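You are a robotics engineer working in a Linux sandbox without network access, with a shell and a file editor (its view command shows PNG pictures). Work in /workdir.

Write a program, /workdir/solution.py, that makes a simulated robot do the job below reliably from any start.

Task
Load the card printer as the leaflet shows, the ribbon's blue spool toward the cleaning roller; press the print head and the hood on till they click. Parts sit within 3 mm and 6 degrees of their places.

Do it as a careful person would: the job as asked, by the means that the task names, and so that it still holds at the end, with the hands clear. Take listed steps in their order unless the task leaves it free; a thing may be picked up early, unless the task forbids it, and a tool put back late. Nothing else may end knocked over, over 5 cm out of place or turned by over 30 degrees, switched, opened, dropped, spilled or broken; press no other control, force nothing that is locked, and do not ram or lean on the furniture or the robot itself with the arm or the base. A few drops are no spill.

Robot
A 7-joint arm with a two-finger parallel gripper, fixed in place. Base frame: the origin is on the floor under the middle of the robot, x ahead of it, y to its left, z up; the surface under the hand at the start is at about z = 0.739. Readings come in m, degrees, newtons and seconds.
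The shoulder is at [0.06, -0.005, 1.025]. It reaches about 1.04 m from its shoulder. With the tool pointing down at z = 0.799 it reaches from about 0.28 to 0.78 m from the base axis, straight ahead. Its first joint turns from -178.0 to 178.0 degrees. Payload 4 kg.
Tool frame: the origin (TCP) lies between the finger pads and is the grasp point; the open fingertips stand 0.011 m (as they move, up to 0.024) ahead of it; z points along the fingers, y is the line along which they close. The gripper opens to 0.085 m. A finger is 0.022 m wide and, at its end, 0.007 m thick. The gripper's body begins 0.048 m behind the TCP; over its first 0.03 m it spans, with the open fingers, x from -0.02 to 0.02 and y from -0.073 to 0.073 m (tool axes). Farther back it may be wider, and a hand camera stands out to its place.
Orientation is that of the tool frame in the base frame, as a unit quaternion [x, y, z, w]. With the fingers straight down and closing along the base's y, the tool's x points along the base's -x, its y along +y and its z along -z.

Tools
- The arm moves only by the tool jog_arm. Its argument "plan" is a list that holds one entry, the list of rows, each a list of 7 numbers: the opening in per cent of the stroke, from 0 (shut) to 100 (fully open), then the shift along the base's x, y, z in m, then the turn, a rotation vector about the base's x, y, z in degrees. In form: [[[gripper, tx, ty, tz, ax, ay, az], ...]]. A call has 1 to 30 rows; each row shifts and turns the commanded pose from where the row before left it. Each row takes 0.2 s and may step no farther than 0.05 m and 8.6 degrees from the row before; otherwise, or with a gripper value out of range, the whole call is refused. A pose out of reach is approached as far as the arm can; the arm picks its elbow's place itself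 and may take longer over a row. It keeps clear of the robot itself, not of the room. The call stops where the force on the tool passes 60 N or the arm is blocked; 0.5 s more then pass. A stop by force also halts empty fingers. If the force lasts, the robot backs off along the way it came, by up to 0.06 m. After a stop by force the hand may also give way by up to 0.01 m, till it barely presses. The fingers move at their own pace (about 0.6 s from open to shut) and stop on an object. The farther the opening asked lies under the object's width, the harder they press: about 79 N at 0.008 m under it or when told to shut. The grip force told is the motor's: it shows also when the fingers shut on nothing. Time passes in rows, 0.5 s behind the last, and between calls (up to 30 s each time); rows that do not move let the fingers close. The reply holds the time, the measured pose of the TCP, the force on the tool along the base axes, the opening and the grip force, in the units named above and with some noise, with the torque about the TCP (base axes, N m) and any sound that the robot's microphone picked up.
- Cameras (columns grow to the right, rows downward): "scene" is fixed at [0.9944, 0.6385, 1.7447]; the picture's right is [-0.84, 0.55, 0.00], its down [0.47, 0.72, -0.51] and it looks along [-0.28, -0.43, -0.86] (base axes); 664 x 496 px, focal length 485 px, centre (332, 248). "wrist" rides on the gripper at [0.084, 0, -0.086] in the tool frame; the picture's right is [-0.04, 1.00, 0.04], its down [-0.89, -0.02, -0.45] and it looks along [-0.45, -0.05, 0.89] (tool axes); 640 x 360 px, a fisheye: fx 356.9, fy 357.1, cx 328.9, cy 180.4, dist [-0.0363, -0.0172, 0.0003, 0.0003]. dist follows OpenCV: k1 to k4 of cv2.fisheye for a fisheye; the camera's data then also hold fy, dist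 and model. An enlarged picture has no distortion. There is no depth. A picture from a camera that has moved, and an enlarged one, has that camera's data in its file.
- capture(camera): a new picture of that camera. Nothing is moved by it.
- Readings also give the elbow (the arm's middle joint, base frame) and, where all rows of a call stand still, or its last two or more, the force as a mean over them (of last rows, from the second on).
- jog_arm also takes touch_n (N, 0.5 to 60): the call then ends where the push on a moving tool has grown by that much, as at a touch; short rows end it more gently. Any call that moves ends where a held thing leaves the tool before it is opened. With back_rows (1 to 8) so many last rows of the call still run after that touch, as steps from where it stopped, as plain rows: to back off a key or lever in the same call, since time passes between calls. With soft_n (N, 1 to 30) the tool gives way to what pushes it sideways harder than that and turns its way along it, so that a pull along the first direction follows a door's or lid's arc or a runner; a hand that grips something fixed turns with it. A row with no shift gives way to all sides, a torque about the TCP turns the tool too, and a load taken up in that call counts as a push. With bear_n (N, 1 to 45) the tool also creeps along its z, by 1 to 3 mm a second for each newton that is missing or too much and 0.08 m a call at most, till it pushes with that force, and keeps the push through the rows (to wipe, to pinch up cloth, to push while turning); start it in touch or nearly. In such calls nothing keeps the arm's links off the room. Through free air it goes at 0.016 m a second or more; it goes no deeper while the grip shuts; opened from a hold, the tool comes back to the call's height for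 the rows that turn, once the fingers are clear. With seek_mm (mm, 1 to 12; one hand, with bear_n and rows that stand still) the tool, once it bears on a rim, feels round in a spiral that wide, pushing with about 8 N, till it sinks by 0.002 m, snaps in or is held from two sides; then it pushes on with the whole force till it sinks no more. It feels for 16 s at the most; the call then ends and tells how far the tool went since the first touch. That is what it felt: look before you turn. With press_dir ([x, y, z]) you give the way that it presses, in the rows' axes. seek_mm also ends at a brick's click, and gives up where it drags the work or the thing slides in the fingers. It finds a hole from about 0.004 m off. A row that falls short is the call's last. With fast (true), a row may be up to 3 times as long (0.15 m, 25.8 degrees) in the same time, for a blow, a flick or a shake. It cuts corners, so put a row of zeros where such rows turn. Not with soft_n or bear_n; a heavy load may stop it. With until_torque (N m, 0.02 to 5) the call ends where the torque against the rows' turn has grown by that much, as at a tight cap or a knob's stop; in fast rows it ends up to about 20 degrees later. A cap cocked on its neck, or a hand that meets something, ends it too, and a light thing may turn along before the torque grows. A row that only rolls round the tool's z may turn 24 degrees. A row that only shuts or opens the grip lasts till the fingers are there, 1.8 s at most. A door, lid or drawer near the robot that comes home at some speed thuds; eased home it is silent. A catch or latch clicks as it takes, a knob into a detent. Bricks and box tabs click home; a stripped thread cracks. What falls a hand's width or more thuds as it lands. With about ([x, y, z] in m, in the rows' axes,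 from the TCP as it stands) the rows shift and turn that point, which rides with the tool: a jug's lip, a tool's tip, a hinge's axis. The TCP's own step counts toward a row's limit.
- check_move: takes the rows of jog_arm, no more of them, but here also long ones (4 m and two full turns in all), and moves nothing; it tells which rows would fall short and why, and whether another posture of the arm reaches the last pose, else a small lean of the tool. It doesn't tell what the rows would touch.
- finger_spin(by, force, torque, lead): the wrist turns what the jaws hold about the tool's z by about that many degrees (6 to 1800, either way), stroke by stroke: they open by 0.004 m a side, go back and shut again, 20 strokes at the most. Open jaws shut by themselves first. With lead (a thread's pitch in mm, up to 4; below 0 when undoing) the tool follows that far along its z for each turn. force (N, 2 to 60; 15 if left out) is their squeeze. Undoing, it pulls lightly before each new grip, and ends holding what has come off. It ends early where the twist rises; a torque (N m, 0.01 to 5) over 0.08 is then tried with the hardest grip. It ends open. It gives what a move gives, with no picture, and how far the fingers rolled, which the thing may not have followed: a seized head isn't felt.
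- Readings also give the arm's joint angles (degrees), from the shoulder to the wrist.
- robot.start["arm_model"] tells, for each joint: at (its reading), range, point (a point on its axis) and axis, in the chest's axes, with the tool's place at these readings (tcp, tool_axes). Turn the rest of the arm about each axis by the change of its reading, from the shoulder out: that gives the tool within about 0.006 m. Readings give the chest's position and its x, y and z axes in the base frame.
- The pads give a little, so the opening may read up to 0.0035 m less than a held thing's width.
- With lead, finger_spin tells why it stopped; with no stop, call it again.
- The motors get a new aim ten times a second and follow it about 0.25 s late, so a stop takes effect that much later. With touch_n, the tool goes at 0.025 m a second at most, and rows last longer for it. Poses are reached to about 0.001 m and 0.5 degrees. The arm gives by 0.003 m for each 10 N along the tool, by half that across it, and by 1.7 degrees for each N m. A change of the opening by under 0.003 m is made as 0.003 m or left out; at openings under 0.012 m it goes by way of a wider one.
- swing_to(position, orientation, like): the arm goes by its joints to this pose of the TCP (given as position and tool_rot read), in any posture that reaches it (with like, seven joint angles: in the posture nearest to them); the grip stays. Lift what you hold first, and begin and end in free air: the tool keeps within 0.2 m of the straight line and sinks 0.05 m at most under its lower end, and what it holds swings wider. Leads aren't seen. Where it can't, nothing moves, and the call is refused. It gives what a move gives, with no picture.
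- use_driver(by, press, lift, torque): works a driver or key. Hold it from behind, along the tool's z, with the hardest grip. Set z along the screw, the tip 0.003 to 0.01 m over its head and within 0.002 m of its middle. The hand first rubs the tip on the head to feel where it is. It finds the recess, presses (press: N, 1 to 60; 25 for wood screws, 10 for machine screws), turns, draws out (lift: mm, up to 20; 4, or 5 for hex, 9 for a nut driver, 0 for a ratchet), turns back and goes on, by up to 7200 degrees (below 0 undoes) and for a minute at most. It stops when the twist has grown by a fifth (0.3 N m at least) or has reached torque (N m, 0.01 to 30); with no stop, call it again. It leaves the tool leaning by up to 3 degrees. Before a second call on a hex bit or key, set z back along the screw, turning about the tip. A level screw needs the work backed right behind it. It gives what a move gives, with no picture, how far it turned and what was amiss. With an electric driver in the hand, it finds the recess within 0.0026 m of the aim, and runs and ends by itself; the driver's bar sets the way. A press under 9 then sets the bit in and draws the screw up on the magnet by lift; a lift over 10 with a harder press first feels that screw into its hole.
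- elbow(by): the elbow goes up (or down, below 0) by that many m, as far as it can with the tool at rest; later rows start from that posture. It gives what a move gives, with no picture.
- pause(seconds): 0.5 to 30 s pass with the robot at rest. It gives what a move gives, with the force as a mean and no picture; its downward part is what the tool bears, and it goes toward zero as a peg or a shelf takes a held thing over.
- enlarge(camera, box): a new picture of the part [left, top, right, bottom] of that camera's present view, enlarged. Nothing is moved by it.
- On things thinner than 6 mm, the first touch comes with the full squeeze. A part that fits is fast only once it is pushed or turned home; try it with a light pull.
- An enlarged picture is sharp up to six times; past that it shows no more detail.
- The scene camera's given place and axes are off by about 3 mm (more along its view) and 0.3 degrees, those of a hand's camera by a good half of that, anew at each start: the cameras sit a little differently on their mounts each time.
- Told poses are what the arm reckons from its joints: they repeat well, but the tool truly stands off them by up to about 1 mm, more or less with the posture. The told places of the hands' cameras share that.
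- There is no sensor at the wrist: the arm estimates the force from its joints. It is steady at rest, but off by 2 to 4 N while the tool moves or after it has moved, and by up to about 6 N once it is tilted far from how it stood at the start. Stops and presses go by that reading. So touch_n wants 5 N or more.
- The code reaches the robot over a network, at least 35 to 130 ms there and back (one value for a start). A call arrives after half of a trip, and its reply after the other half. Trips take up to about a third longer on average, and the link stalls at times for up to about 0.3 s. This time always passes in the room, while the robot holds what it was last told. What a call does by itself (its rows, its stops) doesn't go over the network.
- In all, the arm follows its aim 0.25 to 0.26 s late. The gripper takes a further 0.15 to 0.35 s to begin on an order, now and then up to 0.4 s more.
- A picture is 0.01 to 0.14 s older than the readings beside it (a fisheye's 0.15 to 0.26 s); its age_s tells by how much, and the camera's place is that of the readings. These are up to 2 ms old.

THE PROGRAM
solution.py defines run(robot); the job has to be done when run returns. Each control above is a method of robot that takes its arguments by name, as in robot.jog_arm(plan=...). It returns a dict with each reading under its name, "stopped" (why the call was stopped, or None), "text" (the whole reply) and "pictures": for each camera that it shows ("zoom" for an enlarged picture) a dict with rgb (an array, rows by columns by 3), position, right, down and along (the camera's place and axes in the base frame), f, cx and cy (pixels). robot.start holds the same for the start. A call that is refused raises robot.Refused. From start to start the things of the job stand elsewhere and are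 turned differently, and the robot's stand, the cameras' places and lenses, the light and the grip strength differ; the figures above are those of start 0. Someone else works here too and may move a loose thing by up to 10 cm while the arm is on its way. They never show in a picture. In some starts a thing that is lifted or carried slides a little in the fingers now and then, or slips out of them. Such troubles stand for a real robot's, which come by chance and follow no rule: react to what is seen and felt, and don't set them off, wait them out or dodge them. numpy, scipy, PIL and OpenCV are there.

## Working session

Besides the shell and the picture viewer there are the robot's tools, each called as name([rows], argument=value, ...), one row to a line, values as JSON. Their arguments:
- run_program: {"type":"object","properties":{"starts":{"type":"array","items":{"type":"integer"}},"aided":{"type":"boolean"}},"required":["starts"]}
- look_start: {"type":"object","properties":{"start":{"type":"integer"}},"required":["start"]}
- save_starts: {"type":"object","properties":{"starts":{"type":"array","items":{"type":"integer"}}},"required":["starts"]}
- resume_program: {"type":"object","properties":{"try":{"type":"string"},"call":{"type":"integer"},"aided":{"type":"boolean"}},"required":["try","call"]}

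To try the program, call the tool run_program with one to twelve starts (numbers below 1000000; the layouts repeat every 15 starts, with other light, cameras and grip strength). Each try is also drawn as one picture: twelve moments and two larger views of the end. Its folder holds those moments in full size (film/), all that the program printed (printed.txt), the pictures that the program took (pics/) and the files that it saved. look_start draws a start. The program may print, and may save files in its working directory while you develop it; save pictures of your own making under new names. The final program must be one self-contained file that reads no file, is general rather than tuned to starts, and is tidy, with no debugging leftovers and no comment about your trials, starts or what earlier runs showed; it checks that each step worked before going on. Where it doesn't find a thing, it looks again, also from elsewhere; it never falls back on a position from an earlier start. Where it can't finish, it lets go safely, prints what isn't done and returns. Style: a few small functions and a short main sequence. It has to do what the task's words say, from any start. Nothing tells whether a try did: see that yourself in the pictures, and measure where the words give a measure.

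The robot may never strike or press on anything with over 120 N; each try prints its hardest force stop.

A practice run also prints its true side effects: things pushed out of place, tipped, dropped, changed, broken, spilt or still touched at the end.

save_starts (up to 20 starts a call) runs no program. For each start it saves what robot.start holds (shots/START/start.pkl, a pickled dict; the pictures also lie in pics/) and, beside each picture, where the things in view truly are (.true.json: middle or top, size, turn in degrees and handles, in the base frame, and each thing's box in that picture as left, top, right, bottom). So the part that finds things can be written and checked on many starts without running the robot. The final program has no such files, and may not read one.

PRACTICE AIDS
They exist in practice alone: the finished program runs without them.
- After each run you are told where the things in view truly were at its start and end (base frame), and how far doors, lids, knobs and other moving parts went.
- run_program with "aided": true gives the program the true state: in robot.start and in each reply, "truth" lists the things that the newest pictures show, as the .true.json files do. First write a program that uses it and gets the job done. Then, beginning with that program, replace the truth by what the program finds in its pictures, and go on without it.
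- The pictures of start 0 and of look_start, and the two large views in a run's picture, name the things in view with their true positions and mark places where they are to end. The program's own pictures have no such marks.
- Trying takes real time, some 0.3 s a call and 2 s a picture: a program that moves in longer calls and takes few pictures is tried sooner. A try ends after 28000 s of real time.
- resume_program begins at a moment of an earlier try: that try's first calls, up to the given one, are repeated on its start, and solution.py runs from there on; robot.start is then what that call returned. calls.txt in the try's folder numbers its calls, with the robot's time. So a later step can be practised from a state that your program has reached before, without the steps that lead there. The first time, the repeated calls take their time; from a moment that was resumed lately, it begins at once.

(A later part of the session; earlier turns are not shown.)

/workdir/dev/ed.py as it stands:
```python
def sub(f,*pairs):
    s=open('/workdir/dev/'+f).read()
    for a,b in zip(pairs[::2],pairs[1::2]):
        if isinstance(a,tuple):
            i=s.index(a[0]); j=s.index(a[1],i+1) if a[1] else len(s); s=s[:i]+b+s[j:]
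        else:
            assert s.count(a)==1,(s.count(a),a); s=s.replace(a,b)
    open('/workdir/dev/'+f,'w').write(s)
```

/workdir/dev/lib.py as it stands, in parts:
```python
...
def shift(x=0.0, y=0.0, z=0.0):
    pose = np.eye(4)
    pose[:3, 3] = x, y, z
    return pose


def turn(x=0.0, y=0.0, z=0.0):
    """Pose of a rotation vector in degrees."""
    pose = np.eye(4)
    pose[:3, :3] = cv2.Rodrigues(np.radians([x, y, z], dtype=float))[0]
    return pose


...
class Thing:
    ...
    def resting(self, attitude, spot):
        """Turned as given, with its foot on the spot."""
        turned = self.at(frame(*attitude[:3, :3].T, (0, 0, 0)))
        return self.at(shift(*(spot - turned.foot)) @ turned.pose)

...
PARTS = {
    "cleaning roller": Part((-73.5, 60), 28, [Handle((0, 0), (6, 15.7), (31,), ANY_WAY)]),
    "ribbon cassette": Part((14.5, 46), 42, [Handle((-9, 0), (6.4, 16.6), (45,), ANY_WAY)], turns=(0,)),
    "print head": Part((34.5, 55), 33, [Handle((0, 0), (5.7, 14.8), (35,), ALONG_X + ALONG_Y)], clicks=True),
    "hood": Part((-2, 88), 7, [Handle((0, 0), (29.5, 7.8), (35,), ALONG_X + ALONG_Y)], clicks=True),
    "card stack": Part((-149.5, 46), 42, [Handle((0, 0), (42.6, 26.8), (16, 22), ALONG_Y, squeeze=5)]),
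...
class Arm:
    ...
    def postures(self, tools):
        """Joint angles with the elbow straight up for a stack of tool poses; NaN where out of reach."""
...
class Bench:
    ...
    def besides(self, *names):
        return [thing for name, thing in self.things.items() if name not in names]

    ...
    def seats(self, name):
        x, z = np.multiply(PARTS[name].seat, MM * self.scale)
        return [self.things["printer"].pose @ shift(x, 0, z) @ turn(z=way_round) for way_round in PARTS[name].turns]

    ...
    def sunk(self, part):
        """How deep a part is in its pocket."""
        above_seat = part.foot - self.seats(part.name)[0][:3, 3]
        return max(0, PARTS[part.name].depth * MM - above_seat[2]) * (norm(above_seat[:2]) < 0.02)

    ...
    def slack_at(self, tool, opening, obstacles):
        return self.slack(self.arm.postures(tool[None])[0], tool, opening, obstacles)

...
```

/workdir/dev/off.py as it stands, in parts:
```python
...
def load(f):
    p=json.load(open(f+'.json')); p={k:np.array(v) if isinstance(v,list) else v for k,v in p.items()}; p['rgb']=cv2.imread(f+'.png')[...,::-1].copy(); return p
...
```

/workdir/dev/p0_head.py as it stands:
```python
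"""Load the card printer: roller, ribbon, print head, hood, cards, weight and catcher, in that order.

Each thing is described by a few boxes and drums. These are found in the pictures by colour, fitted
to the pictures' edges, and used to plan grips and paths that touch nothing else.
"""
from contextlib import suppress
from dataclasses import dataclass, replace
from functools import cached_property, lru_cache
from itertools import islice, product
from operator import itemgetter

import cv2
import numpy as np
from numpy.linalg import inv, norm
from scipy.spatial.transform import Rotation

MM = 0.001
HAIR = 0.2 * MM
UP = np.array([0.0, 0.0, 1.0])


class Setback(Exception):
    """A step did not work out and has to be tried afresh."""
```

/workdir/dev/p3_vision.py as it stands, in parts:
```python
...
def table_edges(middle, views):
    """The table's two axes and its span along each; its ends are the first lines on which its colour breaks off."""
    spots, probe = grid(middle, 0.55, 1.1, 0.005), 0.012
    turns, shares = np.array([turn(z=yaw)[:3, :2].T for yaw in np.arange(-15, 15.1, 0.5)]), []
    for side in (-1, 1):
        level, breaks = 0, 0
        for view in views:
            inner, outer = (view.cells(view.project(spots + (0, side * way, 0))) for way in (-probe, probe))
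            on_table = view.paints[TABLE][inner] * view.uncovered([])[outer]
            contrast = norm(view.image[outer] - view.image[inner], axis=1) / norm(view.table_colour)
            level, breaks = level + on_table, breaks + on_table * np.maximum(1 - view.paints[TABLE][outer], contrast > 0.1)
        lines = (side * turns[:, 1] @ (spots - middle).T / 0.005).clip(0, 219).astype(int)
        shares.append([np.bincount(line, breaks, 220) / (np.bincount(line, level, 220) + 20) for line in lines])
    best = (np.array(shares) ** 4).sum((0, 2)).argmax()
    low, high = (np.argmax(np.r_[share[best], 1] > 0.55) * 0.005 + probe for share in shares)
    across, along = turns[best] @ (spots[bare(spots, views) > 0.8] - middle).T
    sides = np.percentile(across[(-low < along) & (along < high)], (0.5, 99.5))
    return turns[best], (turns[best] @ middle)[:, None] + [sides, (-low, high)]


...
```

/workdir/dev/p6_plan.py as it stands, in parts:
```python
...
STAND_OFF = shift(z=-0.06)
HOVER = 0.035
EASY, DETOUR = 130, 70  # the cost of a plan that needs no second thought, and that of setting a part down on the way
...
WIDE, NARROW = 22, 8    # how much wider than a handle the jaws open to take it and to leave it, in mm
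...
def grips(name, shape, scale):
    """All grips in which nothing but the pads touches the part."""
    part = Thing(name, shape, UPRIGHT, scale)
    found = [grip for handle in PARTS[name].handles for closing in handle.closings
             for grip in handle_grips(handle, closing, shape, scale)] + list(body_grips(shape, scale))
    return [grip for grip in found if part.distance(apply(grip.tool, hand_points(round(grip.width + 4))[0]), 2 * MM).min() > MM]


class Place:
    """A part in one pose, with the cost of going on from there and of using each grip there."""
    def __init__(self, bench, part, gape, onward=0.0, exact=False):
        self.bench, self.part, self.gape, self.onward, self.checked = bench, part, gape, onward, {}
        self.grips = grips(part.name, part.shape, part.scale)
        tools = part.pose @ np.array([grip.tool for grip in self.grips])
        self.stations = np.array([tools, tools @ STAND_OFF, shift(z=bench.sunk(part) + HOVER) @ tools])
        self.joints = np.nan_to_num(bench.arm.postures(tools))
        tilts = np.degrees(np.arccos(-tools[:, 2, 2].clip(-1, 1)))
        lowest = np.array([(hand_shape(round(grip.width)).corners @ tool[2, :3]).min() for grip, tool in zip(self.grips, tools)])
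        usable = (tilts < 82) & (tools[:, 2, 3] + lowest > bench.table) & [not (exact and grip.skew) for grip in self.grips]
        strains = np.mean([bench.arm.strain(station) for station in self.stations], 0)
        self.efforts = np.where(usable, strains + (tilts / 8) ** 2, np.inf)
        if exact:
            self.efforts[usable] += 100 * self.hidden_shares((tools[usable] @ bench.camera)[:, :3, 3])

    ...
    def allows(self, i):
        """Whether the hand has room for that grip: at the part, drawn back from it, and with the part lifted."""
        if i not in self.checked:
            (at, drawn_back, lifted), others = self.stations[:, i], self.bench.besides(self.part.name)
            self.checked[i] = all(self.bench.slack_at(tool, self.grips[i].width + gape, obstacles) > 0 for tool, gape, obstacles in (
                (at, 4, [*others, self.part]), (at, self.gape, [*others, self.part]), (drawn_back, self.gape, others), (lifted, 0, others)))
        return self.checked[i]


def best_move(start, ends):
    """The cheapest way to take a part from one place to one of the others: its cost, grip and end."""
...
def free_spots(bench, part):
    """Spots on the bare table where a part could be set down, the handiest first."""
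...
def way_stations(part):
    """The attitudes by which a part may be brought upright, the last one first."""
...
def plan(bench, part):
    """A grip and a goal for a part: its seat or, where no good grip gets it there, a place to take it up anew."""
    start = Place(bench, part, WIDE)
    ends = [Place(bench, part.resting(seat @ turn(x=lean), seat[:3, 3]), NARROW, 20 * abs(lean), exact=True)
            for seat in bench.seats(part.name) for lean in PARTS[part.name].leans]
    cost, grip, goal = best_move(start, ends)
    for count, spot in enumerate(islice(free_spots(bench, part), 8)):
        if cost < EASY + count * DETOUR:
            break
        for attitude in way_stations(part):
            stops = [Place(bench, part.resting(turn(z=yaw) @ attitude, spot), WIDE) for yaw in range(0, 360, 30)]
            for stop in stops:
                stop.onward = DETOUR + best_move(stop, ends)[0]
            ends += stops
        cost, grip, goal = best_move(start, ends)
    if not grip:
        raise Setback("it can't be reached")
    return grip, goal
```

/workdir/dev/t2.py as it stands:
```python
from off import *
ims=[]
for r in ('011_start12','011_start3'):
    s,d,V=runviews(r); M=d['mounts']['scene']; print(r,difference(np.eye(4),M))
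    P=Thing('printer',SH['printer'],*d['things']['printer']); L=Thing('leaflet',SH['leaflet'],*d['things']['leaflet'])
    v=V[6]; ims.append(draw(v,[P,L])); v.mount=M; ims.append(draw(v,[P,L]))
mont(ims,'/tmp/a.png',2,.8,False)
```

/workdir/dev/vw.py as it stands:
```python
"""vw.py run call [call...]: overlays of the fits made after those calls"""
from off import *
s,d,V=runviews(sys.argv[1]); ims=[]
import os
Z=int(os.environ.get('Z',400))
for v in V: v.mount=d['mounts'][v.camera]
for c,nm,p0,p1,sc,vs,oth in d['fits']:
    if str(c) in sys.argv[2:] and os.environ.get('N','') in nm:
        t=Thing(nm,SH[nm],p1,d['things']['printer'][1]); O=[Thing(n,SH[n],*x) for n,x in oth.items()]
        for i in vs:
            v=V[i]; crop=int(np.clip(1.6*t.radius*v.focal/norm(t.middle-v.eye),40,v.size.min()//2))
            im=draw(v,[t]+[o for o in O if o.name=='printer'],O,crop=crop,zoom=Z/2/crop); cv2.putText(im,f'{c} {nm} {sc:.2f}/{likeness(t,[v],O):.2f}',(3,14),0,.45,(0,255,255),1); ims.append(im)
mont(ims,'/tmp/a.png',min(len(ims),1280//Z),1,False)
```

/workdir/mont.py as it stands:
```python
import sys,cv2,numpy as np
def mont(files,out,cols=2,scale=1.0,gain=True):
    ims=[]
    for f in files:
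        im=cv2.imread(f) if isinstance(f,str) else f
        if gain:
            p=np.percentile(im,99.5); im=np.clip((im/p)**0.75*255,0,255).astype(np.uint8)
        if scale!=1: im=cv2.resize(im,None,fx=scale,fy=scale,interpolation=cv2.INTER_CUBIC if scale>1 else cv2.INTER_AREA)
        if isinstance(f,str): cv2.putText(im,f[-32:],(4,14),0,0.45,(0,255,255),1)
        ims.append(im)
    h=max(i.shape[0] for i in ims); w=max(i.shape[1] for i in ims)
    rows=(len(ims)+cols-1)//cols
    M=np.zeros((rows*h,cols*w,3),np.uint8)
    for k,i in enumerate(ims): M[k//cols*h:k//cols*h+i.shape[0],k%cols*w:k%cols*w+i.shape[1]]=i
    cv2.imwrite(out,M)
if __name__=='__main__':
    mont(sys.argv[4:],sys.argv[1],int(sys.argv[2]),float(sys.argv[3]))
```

run_program(starts=[24,25,30,26,28])

```text
start 24: the program ran to its end; ended at 1085 s after 436 calls; force stops 0; side effects: none; picture: runs/022_start24/film.png
truly, at the start (base frame, m): cleaning roller middle [0.663, 0.292, 0.768], turned 86.0 degrees; ribbon cassette middle [0.89, -0.319, 0.776], turned 112.0 degrees; blank card stack middle [0.476, -0.302, 0.763], turned -28.0 degrees; card weight middle [0.574, 0.355, 0.758], turned -156.0 degrees; card catcher middle [0.657, 0.112, 0.762], turned -156.0 degrees; print head middle [0.442, 0.052, 0.753], turned 178.0 degrees; printer hood middle [0.455, -0.568, 0.772], turned 46.0 degrees
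truly, at the end (base frame, m): blank card stack middle [0.633, -0.026, 0.836], turned 3.0 degrees; card weight middle [0.574, 0.355, 0.758], turned -156.0 degrees; card catcher middle [0.657, 0.112, 0.762], turned -156.0 degrees; printer hood middle [0.64, -0.173, 0.856], turned 87.0 degrees; card printer middle [0.64, -0.175, 0.79], turned -93.0 degrees
ribbon cassette: TEST DROP @86 [ 29. -16.  15.]
print head: TEST DROP @146 [-33. -19.   6.]
card stack: it did not come up with the hand
card stack: TEST DROP @289 [-12.   0.  21.]
card stack: it no longer lies where it was seen
card stack: it can't be reached
card stack: it can't be reached
card stack: it no longer lies where it was seen
card stack: it no longer lies where it was seen
Not done: card stack, card weight, card catcher

start 25: the program ran to its end; ended at 1080 s after 537 calls; force stops 0; side effects: cp hood was dropped, not set down; cp cards was dropped, not set down; picture: runs/022_start25/film.png
truly, at the start (base frame, m): cleaning roller middle [0.516, 0.036, 0.76], turned -122.0 degrees; ribbon cassette middle [0.72, 0.749, 0.769], turned 80.0 degrees; blank card stack middle [0.643, -0.138, 0.754], turned 144.0 degrees; card weight middle [0.708, 0.594, 0.749], turned -132.0 degrees; card catcher middle [0.507, 0.236, 0.753], turned 60.0 degrees; print head middle [0.417, -0.12, 0.744], turned 10.0 degrees; printer hood middle [0.42, 0.532, 0.764], turned -109.0 degrees; card printer leaflet middle [0.346, 0.174, 0.862], turned 86.0 degrees; print head rest middle [0.523, -0.077, 0.744], turned 92.0 degrees; card printer middle [0.699, 0.266, 0.783], turned 64.0 degrees
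truly, at the end (base frame, m): card weight middle [0.633, 0.129, 0.835], turned -116.0 degrees; card catcher middle [0.766, 0.407, 0.77], turned 65.0 degrees; printer hood middle [0.698, 0.265, 0.855], turned -116.0 degrees; card printer middle [0.699, 0.267, 0.783], turned 64.0 degrees; card printer leaflet middle [0.346, 0.174, 0.862], turned 86.0 degrees
ribbon cassette: the arm was stopped on its way: the arm was blocked; the commanded pose is now the measured one
print head: it no longer lies where it was seen
hood: TEST DROP @273 [ 8. 15. 19.]
card stack: TEST DROP @337 [-24.  -7.  16.]
card weight: TEST DROP @395 [-7. -2. 21.]
card catcher: it does not go home in its seat
The printer is loaded.

start 30: the program ran to its end; ended at 983 s after 462 calls; force stops 0; side effects: none; picture: runs/022_start30/film.png
truly, at the start (base frame, m): cleaning roller middle [0.701, -0.131, 0.765], turned -118.0 degrees; ribbon cassette middle [0.704, 0.598, 0.773], turned -156.0 degrees; blank card stack middle [0.513, -0.125, 0.759], turned 173.0 degrees; card weight middle [0.822, 0.33, 0.754], turned -168.0 degrees; card catcher middle [0.695, -0.294, 0.758], turned 100.0 degrees; print head middle [0.51, 0.018, 0.749], turned -29.0 degrees; printer hood middle [0.469, 0.399, 0.769], turned -129.0 degrees; card printer leaflet middle [0.343, 0.055, 0.863], turned 88.0 degrees
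truly, at the end (base frame, m): cleaning roller middle [0.701, 0.077, 0.826], turned -73.0 degrees; ribbon cassette middle [0.672, 0.165, 0.839], turned 108.0 degrees; blank card stack middle [0.513, -0.125, 0.759], turned 173.0 degrees; card weight middle [0.822, 0.33, 0.754], turned -168.0 degrees; card catcher middle [0.695, -0.294, 0.758], turned 100.0 degrees; print head middle [0.537, -0.019, 0.749], turned -95.0 degrees; printer hood middle [0.469, 0.399, 0.769], turned -129.0 degrees; card printer middle [0.678, 0.148, 0.788], turned 108.0 degrees; card printer leaflet middle [0.343, 0.055, 0.863], turned 88.0 degrees
cleaning roller: TEST DROP @53 [-11.   0.  18.]
print head: TEST DROP @147 [ 4. -1. 21.]
print head: the fingers met something on the way to it
print head: it no longer lies where it was seen
print head: it does not go home in its seat
print head: it does not go home in its seat
print head: it does not go home in its seat
Not done: print head, hood, card stack, card weight, card catcher

start 26: the program ran to its end; ended at 1225 s after 540 calls; force stops 0; side effects: none; picture: runs/022_start26/film.png
truly, at the start (base frame, m): cleaning roller middle [0.771, -0.027, 0.753], turned 82.0 degrees; ribbon cassette middle [0.674, 0.763, 0.761], turned -35.0 degrees; blank card stack middle [0.76, 0.033, 0.748], turned 6.0 degrees; card weight middle [0.55, 0.604, 0.743], turned -132.0 degrees; card catcher middle [0.489, 0.13, 0.747], turned 111.0 degrees; print head middle [0.599, -0.138, 0.739], turned -1.0 degrees; printer hood middle [0.384, 0.549, 0.757], turned -151.0 degrees; card printer leaflet middle [0.312, 0.181, 0.873], turned 93.0 degrees; card printer middle [0.627, 0.362, 0.775], turned 89.0 degrees;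 print head rest middle [0.511, 0.009, 0.753], turned 74.0 degrees
truly, at the end (base frame, m): card weight middle [0.624, 0.222, 0.822], turned -91.0 degrees; card catcher middle [0.635, 0.832, 0.747], turned -147.0 degrees; printer hood middle [0.627, 0.36, 0.84], turned 89.0 degrees; print head rest middle [0.511, 0.009, 0.753], turned 74.0 degrees
cleaning roller: it did not come up with the hand
cleaning roller: TEST DROP @70 [-9. -1. 18.]
ribbon cassette: TEST DROP @161 [31. 37. 17.]
print head: it no longer lies where it was seen
card weight: TEST DROP @368 [-5. -1. 21.]
card catcher: TEST DROP @429 [10. -2. 22.]
card catcher: it can't be reached
card catcher: it can't be reached
card catcher: it can't be reached
card catcher: it can't be reached
card catcher: it can't be reached
card catcher: it can't be reached
Not done: card catcher

start 28: the program did not end by itself; ended at 725 s after 364 calls; force stops 0; side effects: cp weight was dropped, not set down; cp cards was dropped, not set down; picture: runs/022_start28/film.png
truly, at the start (base frame, m): cleaning roller middle [0.676, -0.247, 0.764], turned -1.0 degrees; ribbon cassette middle [0.45, 0.402, 0.771], turned -172.0 degrees; blank card stack middle [0.566, 0.504, 0.758], turned -69.0 degrees; card weight middle [0.778, -0.116, 0.753], turned 103.0 degrees; card catcher middle [0.546, -0.196, 0.757], turned 179.0 degrees; print head middle [0.659, -0.417, 0.749], turned 80.0 degrees; printer hood middle [0.356, 0.257, 0.768], turned -171.0 degrees; card printer leaflet middle [0.366, -0.116, 0.865], turned 84.0 degrees; print head rest middle [0.575, -0.279, 0.764], turned 87.0 degrees
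truly, at the end (base frame, m): blank card stack middle [0.591, -0.055, 0.801], turned 68.0 degrees; card weight middle [0.707, -0.194, 0.753], turned 104.0 degrees; card catcher middle [0.546, -0.196, 0.757], turned 179.0 degrees; printer hood middle [0.642, 0.073, 0.85], turned 68.0 degrees; print head rest middle [0.575, -0.279, 0.764], turned 87.0 degrees; card printer leaflet middle [0.366, -0.116, 0.865], turned 84.0 degrees; card printer middle [0.642, 0.075, 0.785], turned 68.0 degrees
print head: the arm was stopped on its way: the held thing left the tool; the commanded pose is now the measured one
hood: TEST DROP @202 [ 8. 14. 19.]
card stack: TEST DROP @274 [10.  1. 21.]
card stack: it did not come up with the hand
card weight: TEST DROP @349 [-14.  -8.  19.]
```

```bash
cd /workdir/runs; ls -la --time-style=full-iso 022_start28 | cut -c24-; tail -5 022_start28/calls.txt | cut -c1-220; cat 022_start28/printed.txt; ls -la --time-style=full-iso 022_start28/pics | tail -4 | cut -c24-; for s in 24 25 30 26 28; do echo $s $(stat -c %y 022_start$s/solution.py 022_start$s/film.png | cut -c12-19) $(ls -t 022_start$s/pics/* | sed -n '1p;$p' | xargs stat -c %y | cut -c12-19); done; free -m; cat /sys/fs/cgroup/memory.max /sys/fs/cgroup/memory.events 2>/dev/null
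```

```text
nt   4096 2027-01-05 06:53:46.542747853 +0000 .
nt   4096 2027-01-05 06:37:44.234707265 +0000 ..
nt   7209 1970-01-01 00:00:00.000000000 +0000 calls.txt
nt   4096 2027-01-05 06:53:46.518747852 +0000 film
nt 983737 1970-01-01 00:00:00.000000000 +0000 film.png
nt  12288 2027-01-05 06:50:21.027941316 +0000 pics
nt    283 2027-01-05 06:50:02.626738409 +0000 printed.txt
nt  72227 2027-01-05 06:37:31.086136032 +0000 solution.py
360 718.5 s enlarge
361 721.2 s swing_to
362 723.8 s swing_to
363 725.0 s jog_arm
364 725.1 s enlarge
print head: the arm was stopped on its way: the held thing left the tool; the commanded pose is now the measured one
hood: TEST DROP @202 [ 8. 14. 19.]
card stack: TEST DROP @274 [10.  1. 21.]
card stack: it did not come up with the hand
card weight: TEST DROP @349 [-14.  -8.  19.]
t    202 1970-01-01 00:00:00.000000000 +0000 401_zoom.json
t 445700 1970-01-01 00:00:00.000000000 +0000 401_zoom.png
t    200 1970-01-01 00:00:00.000000000 +0000 406_zoom.json
t 458125 1970-01-01 00:00:00.000000000 +0000 406_zoom.png
24 06:37:31 00:00:00 00:00:00 00:00:00
25 06:37:31 00:00:00 00:00:00 00:00:00
30 06:37:31 00:00:00 00:00:00 00:00:00
26 06:37:44 00:00:00 00:00:00 00:00:00
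28 06:37:31 00:00:00 00:00:00 00:00:00
               total        used        free      shared  buff/cache   available
Mem:            3983         355        3603          13         248        3627
Swap:              0           0           0
```

```bash
cd /workdir/dev && python3 - <<'EOF'
from ed import sub
sub('p6_plan.py',
'''        self.stations = np.array([tools, tools @ STAND_OFF, shift(z=bench.sunk(part) + HOVER) @ tools])
        self.joints = np.nan_to_num(bench.arm.postures(tools))
''','''        self.lift, self.joints = shift(z=bench.sunk(part) + HOVER), np.nan_to_num(bench.arm.postures(tools))
''','for station in self.stations]','for station in (tools, tools @ STAND_OFF, self.lift @ tools)]',
('            (at, drawn_back, lifted)','        return self.checked[i]'),
'''            grip, others = self.grips[i], self.bench.besides(self.part.name)
            at = self.part.pose @ grip.tool
            self.checked[i] = all(self.bench.slack_at(tool, grip.width + gape, obstacles) > 0 for tool, gape, obstacles in (
                (at, self.gape, [*others, self.part]), (at, 4, others), (at @ STAND_OFF, self.gape, others), (self.lift @ at, 0, others)))
''',
('    ends = [Place(bench, part.resting(seat','    if not grip:'),
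'''    seats = [Place(bench, part.resting(seat @ turn(x=lean), seat[:3, 3]), NARROW, 20 * abs(lean), exact=True)
             for seat in bench.seats(part.name) for lean in PARTS[part.name].leans]
    cost, grip, goal = best_move(start, seats)
    for count, spot in enumerate(islice(free_spots(bench, part), 8)):
        if cost < EASY + count * DETOUR or not any(map(start.allows, np.flatnonzero(np.isfinite(start.efforts)))):
            break
        ends = seats
        for attitude in way_stations(part):
            stops = [Place(bench, part.resting(turn(z=yaw) @ attitude, spot), WIDE) for yaw in range(0, 360, 30)]
            for stop in stops:
                stop.onward = DETOUR + best_move(stop, ends)[0]
            ends = ends + stops
        cost, grip, goal = min((cost, grip, goal), best_move(start, ends), key=itemgetter(0))
''')
sub('p3_vision.py','''        lines = (side * turns[:, 1] @ (spots - middle).T / 0.005).clip(0, 219).astype(int)
''','''        lines = (((spots - middle) @ axis / 0.005).clip(0, 219).astype(int) for axis in side * turns[:, 1])
''')
EOF
./build.sh /tmp/p9d.py; python3 /tmp/t2.py; for s in 24 26; do python3 tr.py 022_start$s | grep -B1 "glide<rise" | cut -c1-170; done; python3 tr.py 022_start25 | sed -n 2,7p | cut -c1-170; python3 tr.py 022_start25 | sed -n '/PLAN card catcher/,$p' | cut -c1-150
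```

```text
1408 ../solution.py
bench 164 MB
it can't be reached
plan 2s 164 MB
   257 PLAN card stack w51 c9 tilt 0>0 goal [ 0.65 -0.03 0.79]
266 glide<rise [0.0 0.0 35.0] g46 [476.1 -302.4 816.4] F[0.2 2.6 -1.5] gap45.2/0 stopped in row 11: the held thing left the tool; the command
   38 PLAN cleaning roller w11 c12 tilt 5>5 goal [0.62 0.29 0.79]
47 glide<rise [0.0 0.0 35.0] g0 [770.9 -26.3 816.4] F[-0.3 0.5 -1.5] gap0.0/52 stopped in row 9: the held thing left the tool; the commande
   70 PLAN ribbon cassette w36 c82 tilt 65>65 goal [0.32 0.72 0.74]
   fit ribbon cassette [27] 0.49 [0.1 -0.1 -0.0] [-0.0 -0.0 -0.2]
81 swing<travel<_t  [712.4 722.1 843.6] F[1.8 -2.6 2.3] gap36.8/93 the arm was blocked; the commanded pose is now the measured 
84 swing<travel<_t   REFUSED it found no way there; nothing moved
85 swing<<genexpr><swing   REFUSED it found no way there; nothing moved
   102 PLAN ribbon cassette w36 c121 tilt 60>60 goal [0.6 0.48 0.74]
   441 PLAN card catcher w61 c51 tilt 25>26 goal [0.77 0.41 0.76]
   fit card catcher [124] 0.49 [-0.1 -0.4 -0.0] [-0.0 0.0 0.1]
497 glide<set_down [-0.1 0.0 -20.7] g57 [524.1 267.2 773.6] F[1.6 -2.5 0.2] gap61.2/51 stopped in row 7: the force on the tool changed by as much a
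   505 PLAN card catcher w61 c51 tilt 25>26 goal [0.77 0.41 0.76]
   fit card catcher [138] 0.40 [-2.5 -1.0 -0.0] [0.0 -0.0 0.3]
   fit card catcher [139] 0.46 [0.2 0.6 0.0] [-0.0 0.0 0.0]
```

```bash
cd /workdir/dev && python3 tr.py 022_start25 78 90 | cut -c1-130; python3 - <<'EOF'
from u import *
d=pickle.load(open('../runs/022_start25/log.pkl','rb'))
for i in range(80,89):
    n,k,r,st=d['calls'][i-1]; print(i,np.round(k.get('like',0)),np.round(k.get('position',0),3),r.get('joint angles'))
EOF
python3 tr.py 022_start25 455 492 | grep -v "ease\|line_up" | cut -c1-130; python3 tr.py 022_start25 520 537 | grep -v "ease\|line_up"| cut -c1-130
```

```text
78 settle<set_jaws [0.0 0.0 0.0] g24 [711.0 721.6 801.6] F[0.4 -2.2 0.4] gap36.8/92 
80 glide<rise [0.0 0.0 35.0] g24 [708.7 719.0 819.2] F[2.0 -2.5 -2.3] gap36.8/93 
81 swing<travel<_t  [712.4 722.1 843.6] F[1.8 -2.6 2.3] gap36.8/93 the arm was blocked; the commanded pose is now the measured 
82 settle<recover [0.0 0.0 0.0] g24 [708.0 717.5 812.4] F[0.9 -1.6 -1.8] gap36.8/92 
83 swing<travel<_t  [710.4 720.1 829.3] F[1.0 -1.1 -2.9] gap36.8/93 
84 swing<travel<_t   REFUSED it found no way there; nothing moved
85 swing<<genexpr><swing   REFUSED it found no way there; nothing moved
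86 swing<<genexpr><swing  [782.8 698.0 882.9] F[1.4 -2.3 -1.6] gap36.8/93 
87 swing<<genexpr><swing  [815.1 651.2 843.0] F[2.5 -1.9 -0.6] gap36.8/92 
88 swing<<genexpr><swing  [715.0 725.9 870.4] F[1.2 -1.9 -0.7] gap36.8/92 
89 swing<travel<_t  [705.1 718.2 804.1] F[-0.2 -2.7 -0.4] gap36.8/92 
90 settle<travel [0.0 0.0 0.0] g24 [708.9 720.5 824.6] F[0.6 -2.5 -2.6] gap36.8/93 
80 0 0 [43.6, 83.0, 11.0, 29.7, 92.4, -25.4, -93.3]
81 [ 44.  73.  11.  30.  92. -25. -93.] [0.724 0.734 0.99 ] [44.0, 81.5, 13.1, 29.6, 91.3, -26.1, -94.2]
82 0 0 [43.9, 83.3, 12.4, 30.1, 90.5, -25.9, -92.6]
83 [ 44.  79.  12.  30.  90. -26. -93.] [0.716 0.726 0.88 ] [44.0, 82.3, 13.0, 29.9, 90.7, -26.2, -93.6]
84 [ 41.  80.   0.  30. -77.  22.  86.] [0.715 0.726 0.871] None
85 [43. 81.  6. 30.  7. -2. -4.] [0.819 0.655 0.877] None
86 [ 43.  82.  10.  30.  49. -14. -49.] [0.785 0.7   0.898] [42.8, 82.4, 7.6, 29.9, 50.6, -13.6, -48.3]
87 [43. 81.  6. 30.  7. -2. -4.] [0.819 0.655 0.877] [42.2, 83.1, 5.5, 29.8, 9.0, -2.1, -4.9]
88 [ 41.  80.   0.  30. -77.  22.  86.] [0.715 0.726 0.871] [40.3, 80.0, -4.3, 29.8, -71.7, 20.8, 85.4]
455 swing<travel<_t  [780.6 444.5 887.4] F[0.3 -0.7 -0.5] gap61.2/51 
456 swing<travel<_t  [781.0 443.5 836.0] F[0.6 -1.2 0.7] gap61.2/50 
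457 settle<travel [0.0 0.0 0.0] g57 [780.8 443.7 835.6] F[0.4 -1.6 0.7] gap61.2/51 
   fit card catcher [126, 127] 0.57 [0.2 -0.1 -0.4] [-0.5 -0.2 -0.5]
   459 SIGHT in hand [ 0.51 0.53 -0.26] [ 0.03 -0.42 0.53] printer [-0.18 0.06] 0.02
460 glide<insert [-1.0 -0.9 -5.3] g57 [779.6 443.0 830.6] F[0.7 -0.5 1.0] gap61.2/50 
461 glide<insert [0.2 -0.2 -25.3] g57 [780.5 442.4 805.5] F[0.3 -0.8 0.0] gap61.2/50 
   fit card catcher [128, 129] 0.58 [1.2 0.2 1.1] [-0.2 -1.3 0.5]
   463 SIGHT in hand [ 2. 1.71 -1.12] [-0.97 0.43 -1.02] printer [0.16 0.35] 0.06
465 glide<lower [0.1 -0.3 -18.1] g57 [778.7 443.4 791.8] F[0.6 -0.6 9.2] gap61.2/51 
466 glide<press [-0.0 -0.1 -1.5] g57 [779.0 443.3 791.7] F[0.2 -0.5 7.9] gap61.2/50 
467 glide<press [-0.2 0.0 -1.5] g57 [779.6 443.6 791.8] F[0.0 -1.1 11.0] gap61.2/51 
468 glide<press [-0.2 -0.1 -1.5] g57 [779.4 443.4 791.8] F[-1.0 -1.0 11.0] gap61.2/51 
470 glide<insert [-0.3 -0.9 11.2] g57 [778.7 442.5 803.1] F[0.3 -0.9 -0.3] gap61.2/51 
   fit card catcher [130, 131] 0.63 [-0.3 -0.5 1.5] [-1.4 2.0 -0.5]
   472 SIGHT in hand [ 0.66 0.32 -1.92] [ 0.9 -2.21 0.57] printer [-0.01 -0.07] -0.00
475 glide<lower [0.3 -0.2 -18.2] g57 [778.9 442.4 792.9] F[0.2 1.2 9.6] gap61.2/51 
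476 glide<press [-0.0 0.2 -1.5] g57 [779.0 442.7 792.3] F[0.0 0.9 9.7] gap61.2/51 
477 glide<press [-0.0 0.1 -1.5] g57 [779.4 442.4 792.2] F[-2.7 -1.0 12.3] gap61.2/50 
479 glide<insert [-1.2 -0.6 10.1] g57 [777.5 442.2 802.6] F[1.1 -1.2 -1.6] gap61.2/50 
   fit card catcher [132, 133] 0.59 [-0.6 -0.9 -0.5] [-1.4 -0.5 0.3]
   481 SIGHT in hand [-0.62 -0.09 -0.36] [-0.72 -1.03 -0.88] printer [-0.05 -0.14] -0.03
485 glide<lower [0.3 -0.2 -18.1] g57 [778.8 442.1 792.9] F[1.4 0.5 9.7] gap61.2/51 
486 glide<press [-0.0 0.2 -1.5] g57 [778.8 442.2 792.7] F[1.5 0.2 10.7] gap61.2/50 
488 settle<recover [0.0 0.0 0.0] g57 [778.1 442.5 793.1] F[2.3 -1.6 2.4] gap61.2/51 
489 swing<travel<_t  [777.4 442.1 891.8] F[0.4 -0.6 1.1] gap61.2/50 
490 swing<travel<_t  [781.4 443.5 921.9] F[1.0 1.0 -0.6] gap61.2/50 
491 swing<travel<_t  [559.9 281.1 939.3] F[2.1 0.0 1.0] gap61.2/51 
492 swing<travel<_t  [523.9 269.0 804.5] F[0.2 -0.6 1.2] gap61.2/51 
520 swing<travel<_t  [780.0 443.6 836.2] F[-0.1 -0.8 0.6] gap61.2/52 
521 settle<travel [0.0 0.0 0.0] g57 [779.4 443.0 834.6] F[0.2 -0.4 -0.9] gap61.2/52 
   fit card catcher [141, 142] 0.57 [1.1 -1.5 -1.2] [-0.6 -0.5 0.7]
   523 SIGHT in hand [-0.95 1.61 0.69] [-0.09 -0.2 -0.74] printer [0.01 0.17] -0.05
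524 glide<insert [0.1 0.7 -3.0] g57 [779.9 444.2 833.1] F[0.2 -1.1 -0.6] gap61.2/51 
525 glide<insert [-0.4 -0.5 -26.5] g57 [779.5 443.6 806.2] F[0.8 -0.9 0.5] gap61.2/52 
   fit card catcher [143, 144] 0.61 [-0.3 -0.3 -2.2] [0.4 0.3 0.4]
   527 SIGHT in hand [-1.46 -0.54 1.84] [0.8 0.32 0.07] printer [-0.18 -0.43] 0.07
529 glide<lower [-0.1 0.1 -18.8] g57 [779.5 444.6 795.6] F[-0.2 -1.5 8.7] gap61.2/52 
532 settle<set_jaws [0.0 0.0 0.0] g69 [780.0 443.9 795.5] F[0.3 -1.2 0.6] gap70.0/0 
533 glide<let_go [-19.5 -18.5 53.7] g69 [760.9 424.8 849.3] F[1.6 -1.4 0.0] gap70.0/0 
   fit card catcher [145, 146] 0.69 [-2.8 2.0 -4.9] [4.1 7.5 0.1]
536 swing<travel<_t  [600.0 213.2 1170.2] F[-0.1 -0.4 0.7] gap70.0/0 
537 settle<travel [0.0 0.0 0.0] g69 [600.1 213.4 1170.0] F[-0.2 -0.3 0.7] gap70.0/0 
```

```bash
cd /workdir/dev && for r in 016_start10 018_start11 021_start25 022_start26; do python3 - $r <<'EOF'
from u import *
d=pickle.load(open(f'../runs/{sys.argv[1]}/log.pkl','rb')); o=[]
for i,(n,k,r,st) in enumerate(d['calls'],1):
    if 'position' in r and n!='enlarge' and np.hypot(*r['position'][:2])>.95: o.append(f"{i}{st[0][0]} z{r['position'][2]*1e3:.0f}"+(f"/{k['position'][2]*1e3:.0f}" if n=='swing_to' else f"{np.sum(k['plan'][0],0)[3]*1e3:+.0f}")+f" e{r['joint angles'][3]:.0f}")
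print(sys.argv[1],', '.join(o))
EOF
done; Z=320 python3 vw.py 022_start25 463 481 527 535
```

```text
016_start10 70s z826/826 e52, 71j z826+0 e52, 73j z801-25 e29, 75j z801-0 e29, 76j z801+0 e29, 78j z815+35 e32, 79s z820/865 e32
018_start11 77j z796-39 e25, 79j z796+0 e26, 80j z796+0 e26, 81j z831+35 e27, 82s z893/881 e26
021_start25 72s z826/826 e52, 73j z826+0 e52, 75j z800-25 e28, 77j z801+0 e28, 78j z800+0 e28, 80j z814+35 e30, 81s z822/882 e30
022_start26 152j z795-35 e32, 154j z796+0 e32, 155j z796+0 e32, 156j z830+35 e33, 157s z872/863 e32
```

View /tmp/a.png

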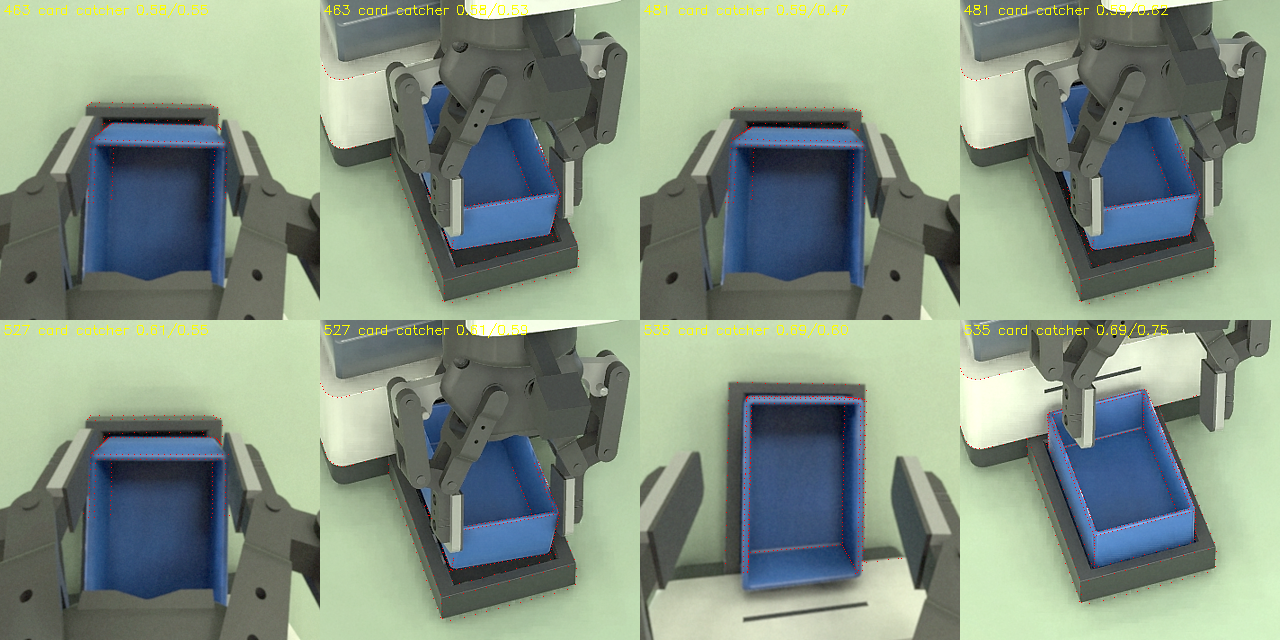

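```bash
cd /workdir/dev && cat > fits.py <<'EOF'
from u import *
import glob
d=pickle.load(open(glob.glob(f'../runs/{sys.argv[1]}*')[0]+'/log.pkl','rb')); P=d['things']['printer'][0]
for c,nm,p0,p1,sc,vs,_ in d['fits']:
    if sys.argv[2] in nm and int(sys.argv[3])<=c<=int(sys.argv[4]): T=np.linalg.inv(P)@p1; print(c,len(vs),round(sc,2),(T[:3,3]*1e3).round(),Rot.from_matrix(T[:3,:3]).as_euler('ZYX',degrees=True).round())
EOF
python3 fits.py 022_start24 stack 289 440; python3 tr.py 022_start24 | grep "PLAN card st"
```

```text
297 2 0.2 [-118.    5.  163.] [-10.  -2.   7.]
304 4 0.48 [-261.  149.  163.] [-161.  -27.  146.]
315 4 0.14 [190. 443.  -0.] [-87.  -0.  -0.]
321 1 0.41 [-261.  148.  162.] [-177.  -29.  145.]
329 2 0.33 [-261.  147.  164.] [-168.  -28.  132.]
329 2 0.12 [-85. 375.   0.] [ 8.  0. -0.]
335 4 0.57 [-133.  241.  130.] [138.  32.   3.]
345 4 0.13 [ 91. 431.  -0.] [-82.  -0.  -0.]
354 2 0.53 [-132.  240.  130.] [140.  35.   3.]
354 2 0.14 [ 52. 394.  -0.] [ 8.  0. -0.]
360 4 0.63 [-186.  277.  157.] [-109.  -76. -164.]
370 4 0.41 [400. 507.  -0.] [-86.  -0.  -0.]
378 2 0.45 [-185.  277.  156.] [-132.  -73. -141.]
378 2 0.11 [  9. 388.  -0.] [ 8.  0. -0.]
384 4 0.61 [-109.  228.  158.] [ 71.  88. -23.]
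394 4 0.24 [353. 456.  -0.] [-104.   -0.   -0.]
399 1 0.49 [-110.  229.  159.] [ 71.  86. -22.]
401 1 0.39 [-111.  222.  160.] [ 58.  85. -32.]
409 2 0.58 [-109.  229.  159.] [ 30.  80. -63.]
409 2 0.13 [ 41. 404.  -0.] [-22.   0.  -0.]
415 4 0.59 [-121.  253.  165.] [-111.   -6. -131.]
426 4 0.19 [136. 422.  -0.] [-173.   -0.    0.]
430 1 0.55 [-126.  249.  171.] [ -93.   -3. -141.]
   257 PLAN card stack w51 c9 tilt 0>0 goal [ 0.65 -0.03 0.79]
   274 PLAN card stack w51 c9 tilt 0>0 goal [ 0.65 -0.03 0.79]
   315 PLAN card stack w51 c21 tilt 43>25 goal [ 0.44 -0.41 0.79]
   394 PLAN card stack w51 c172 tilt 32>30 goal [ 0.44 -0.41 0.79]
   426 PLAN card stack w36 c189 tilt 42>56 goal [ 0.43 -0.41 0.76]
```

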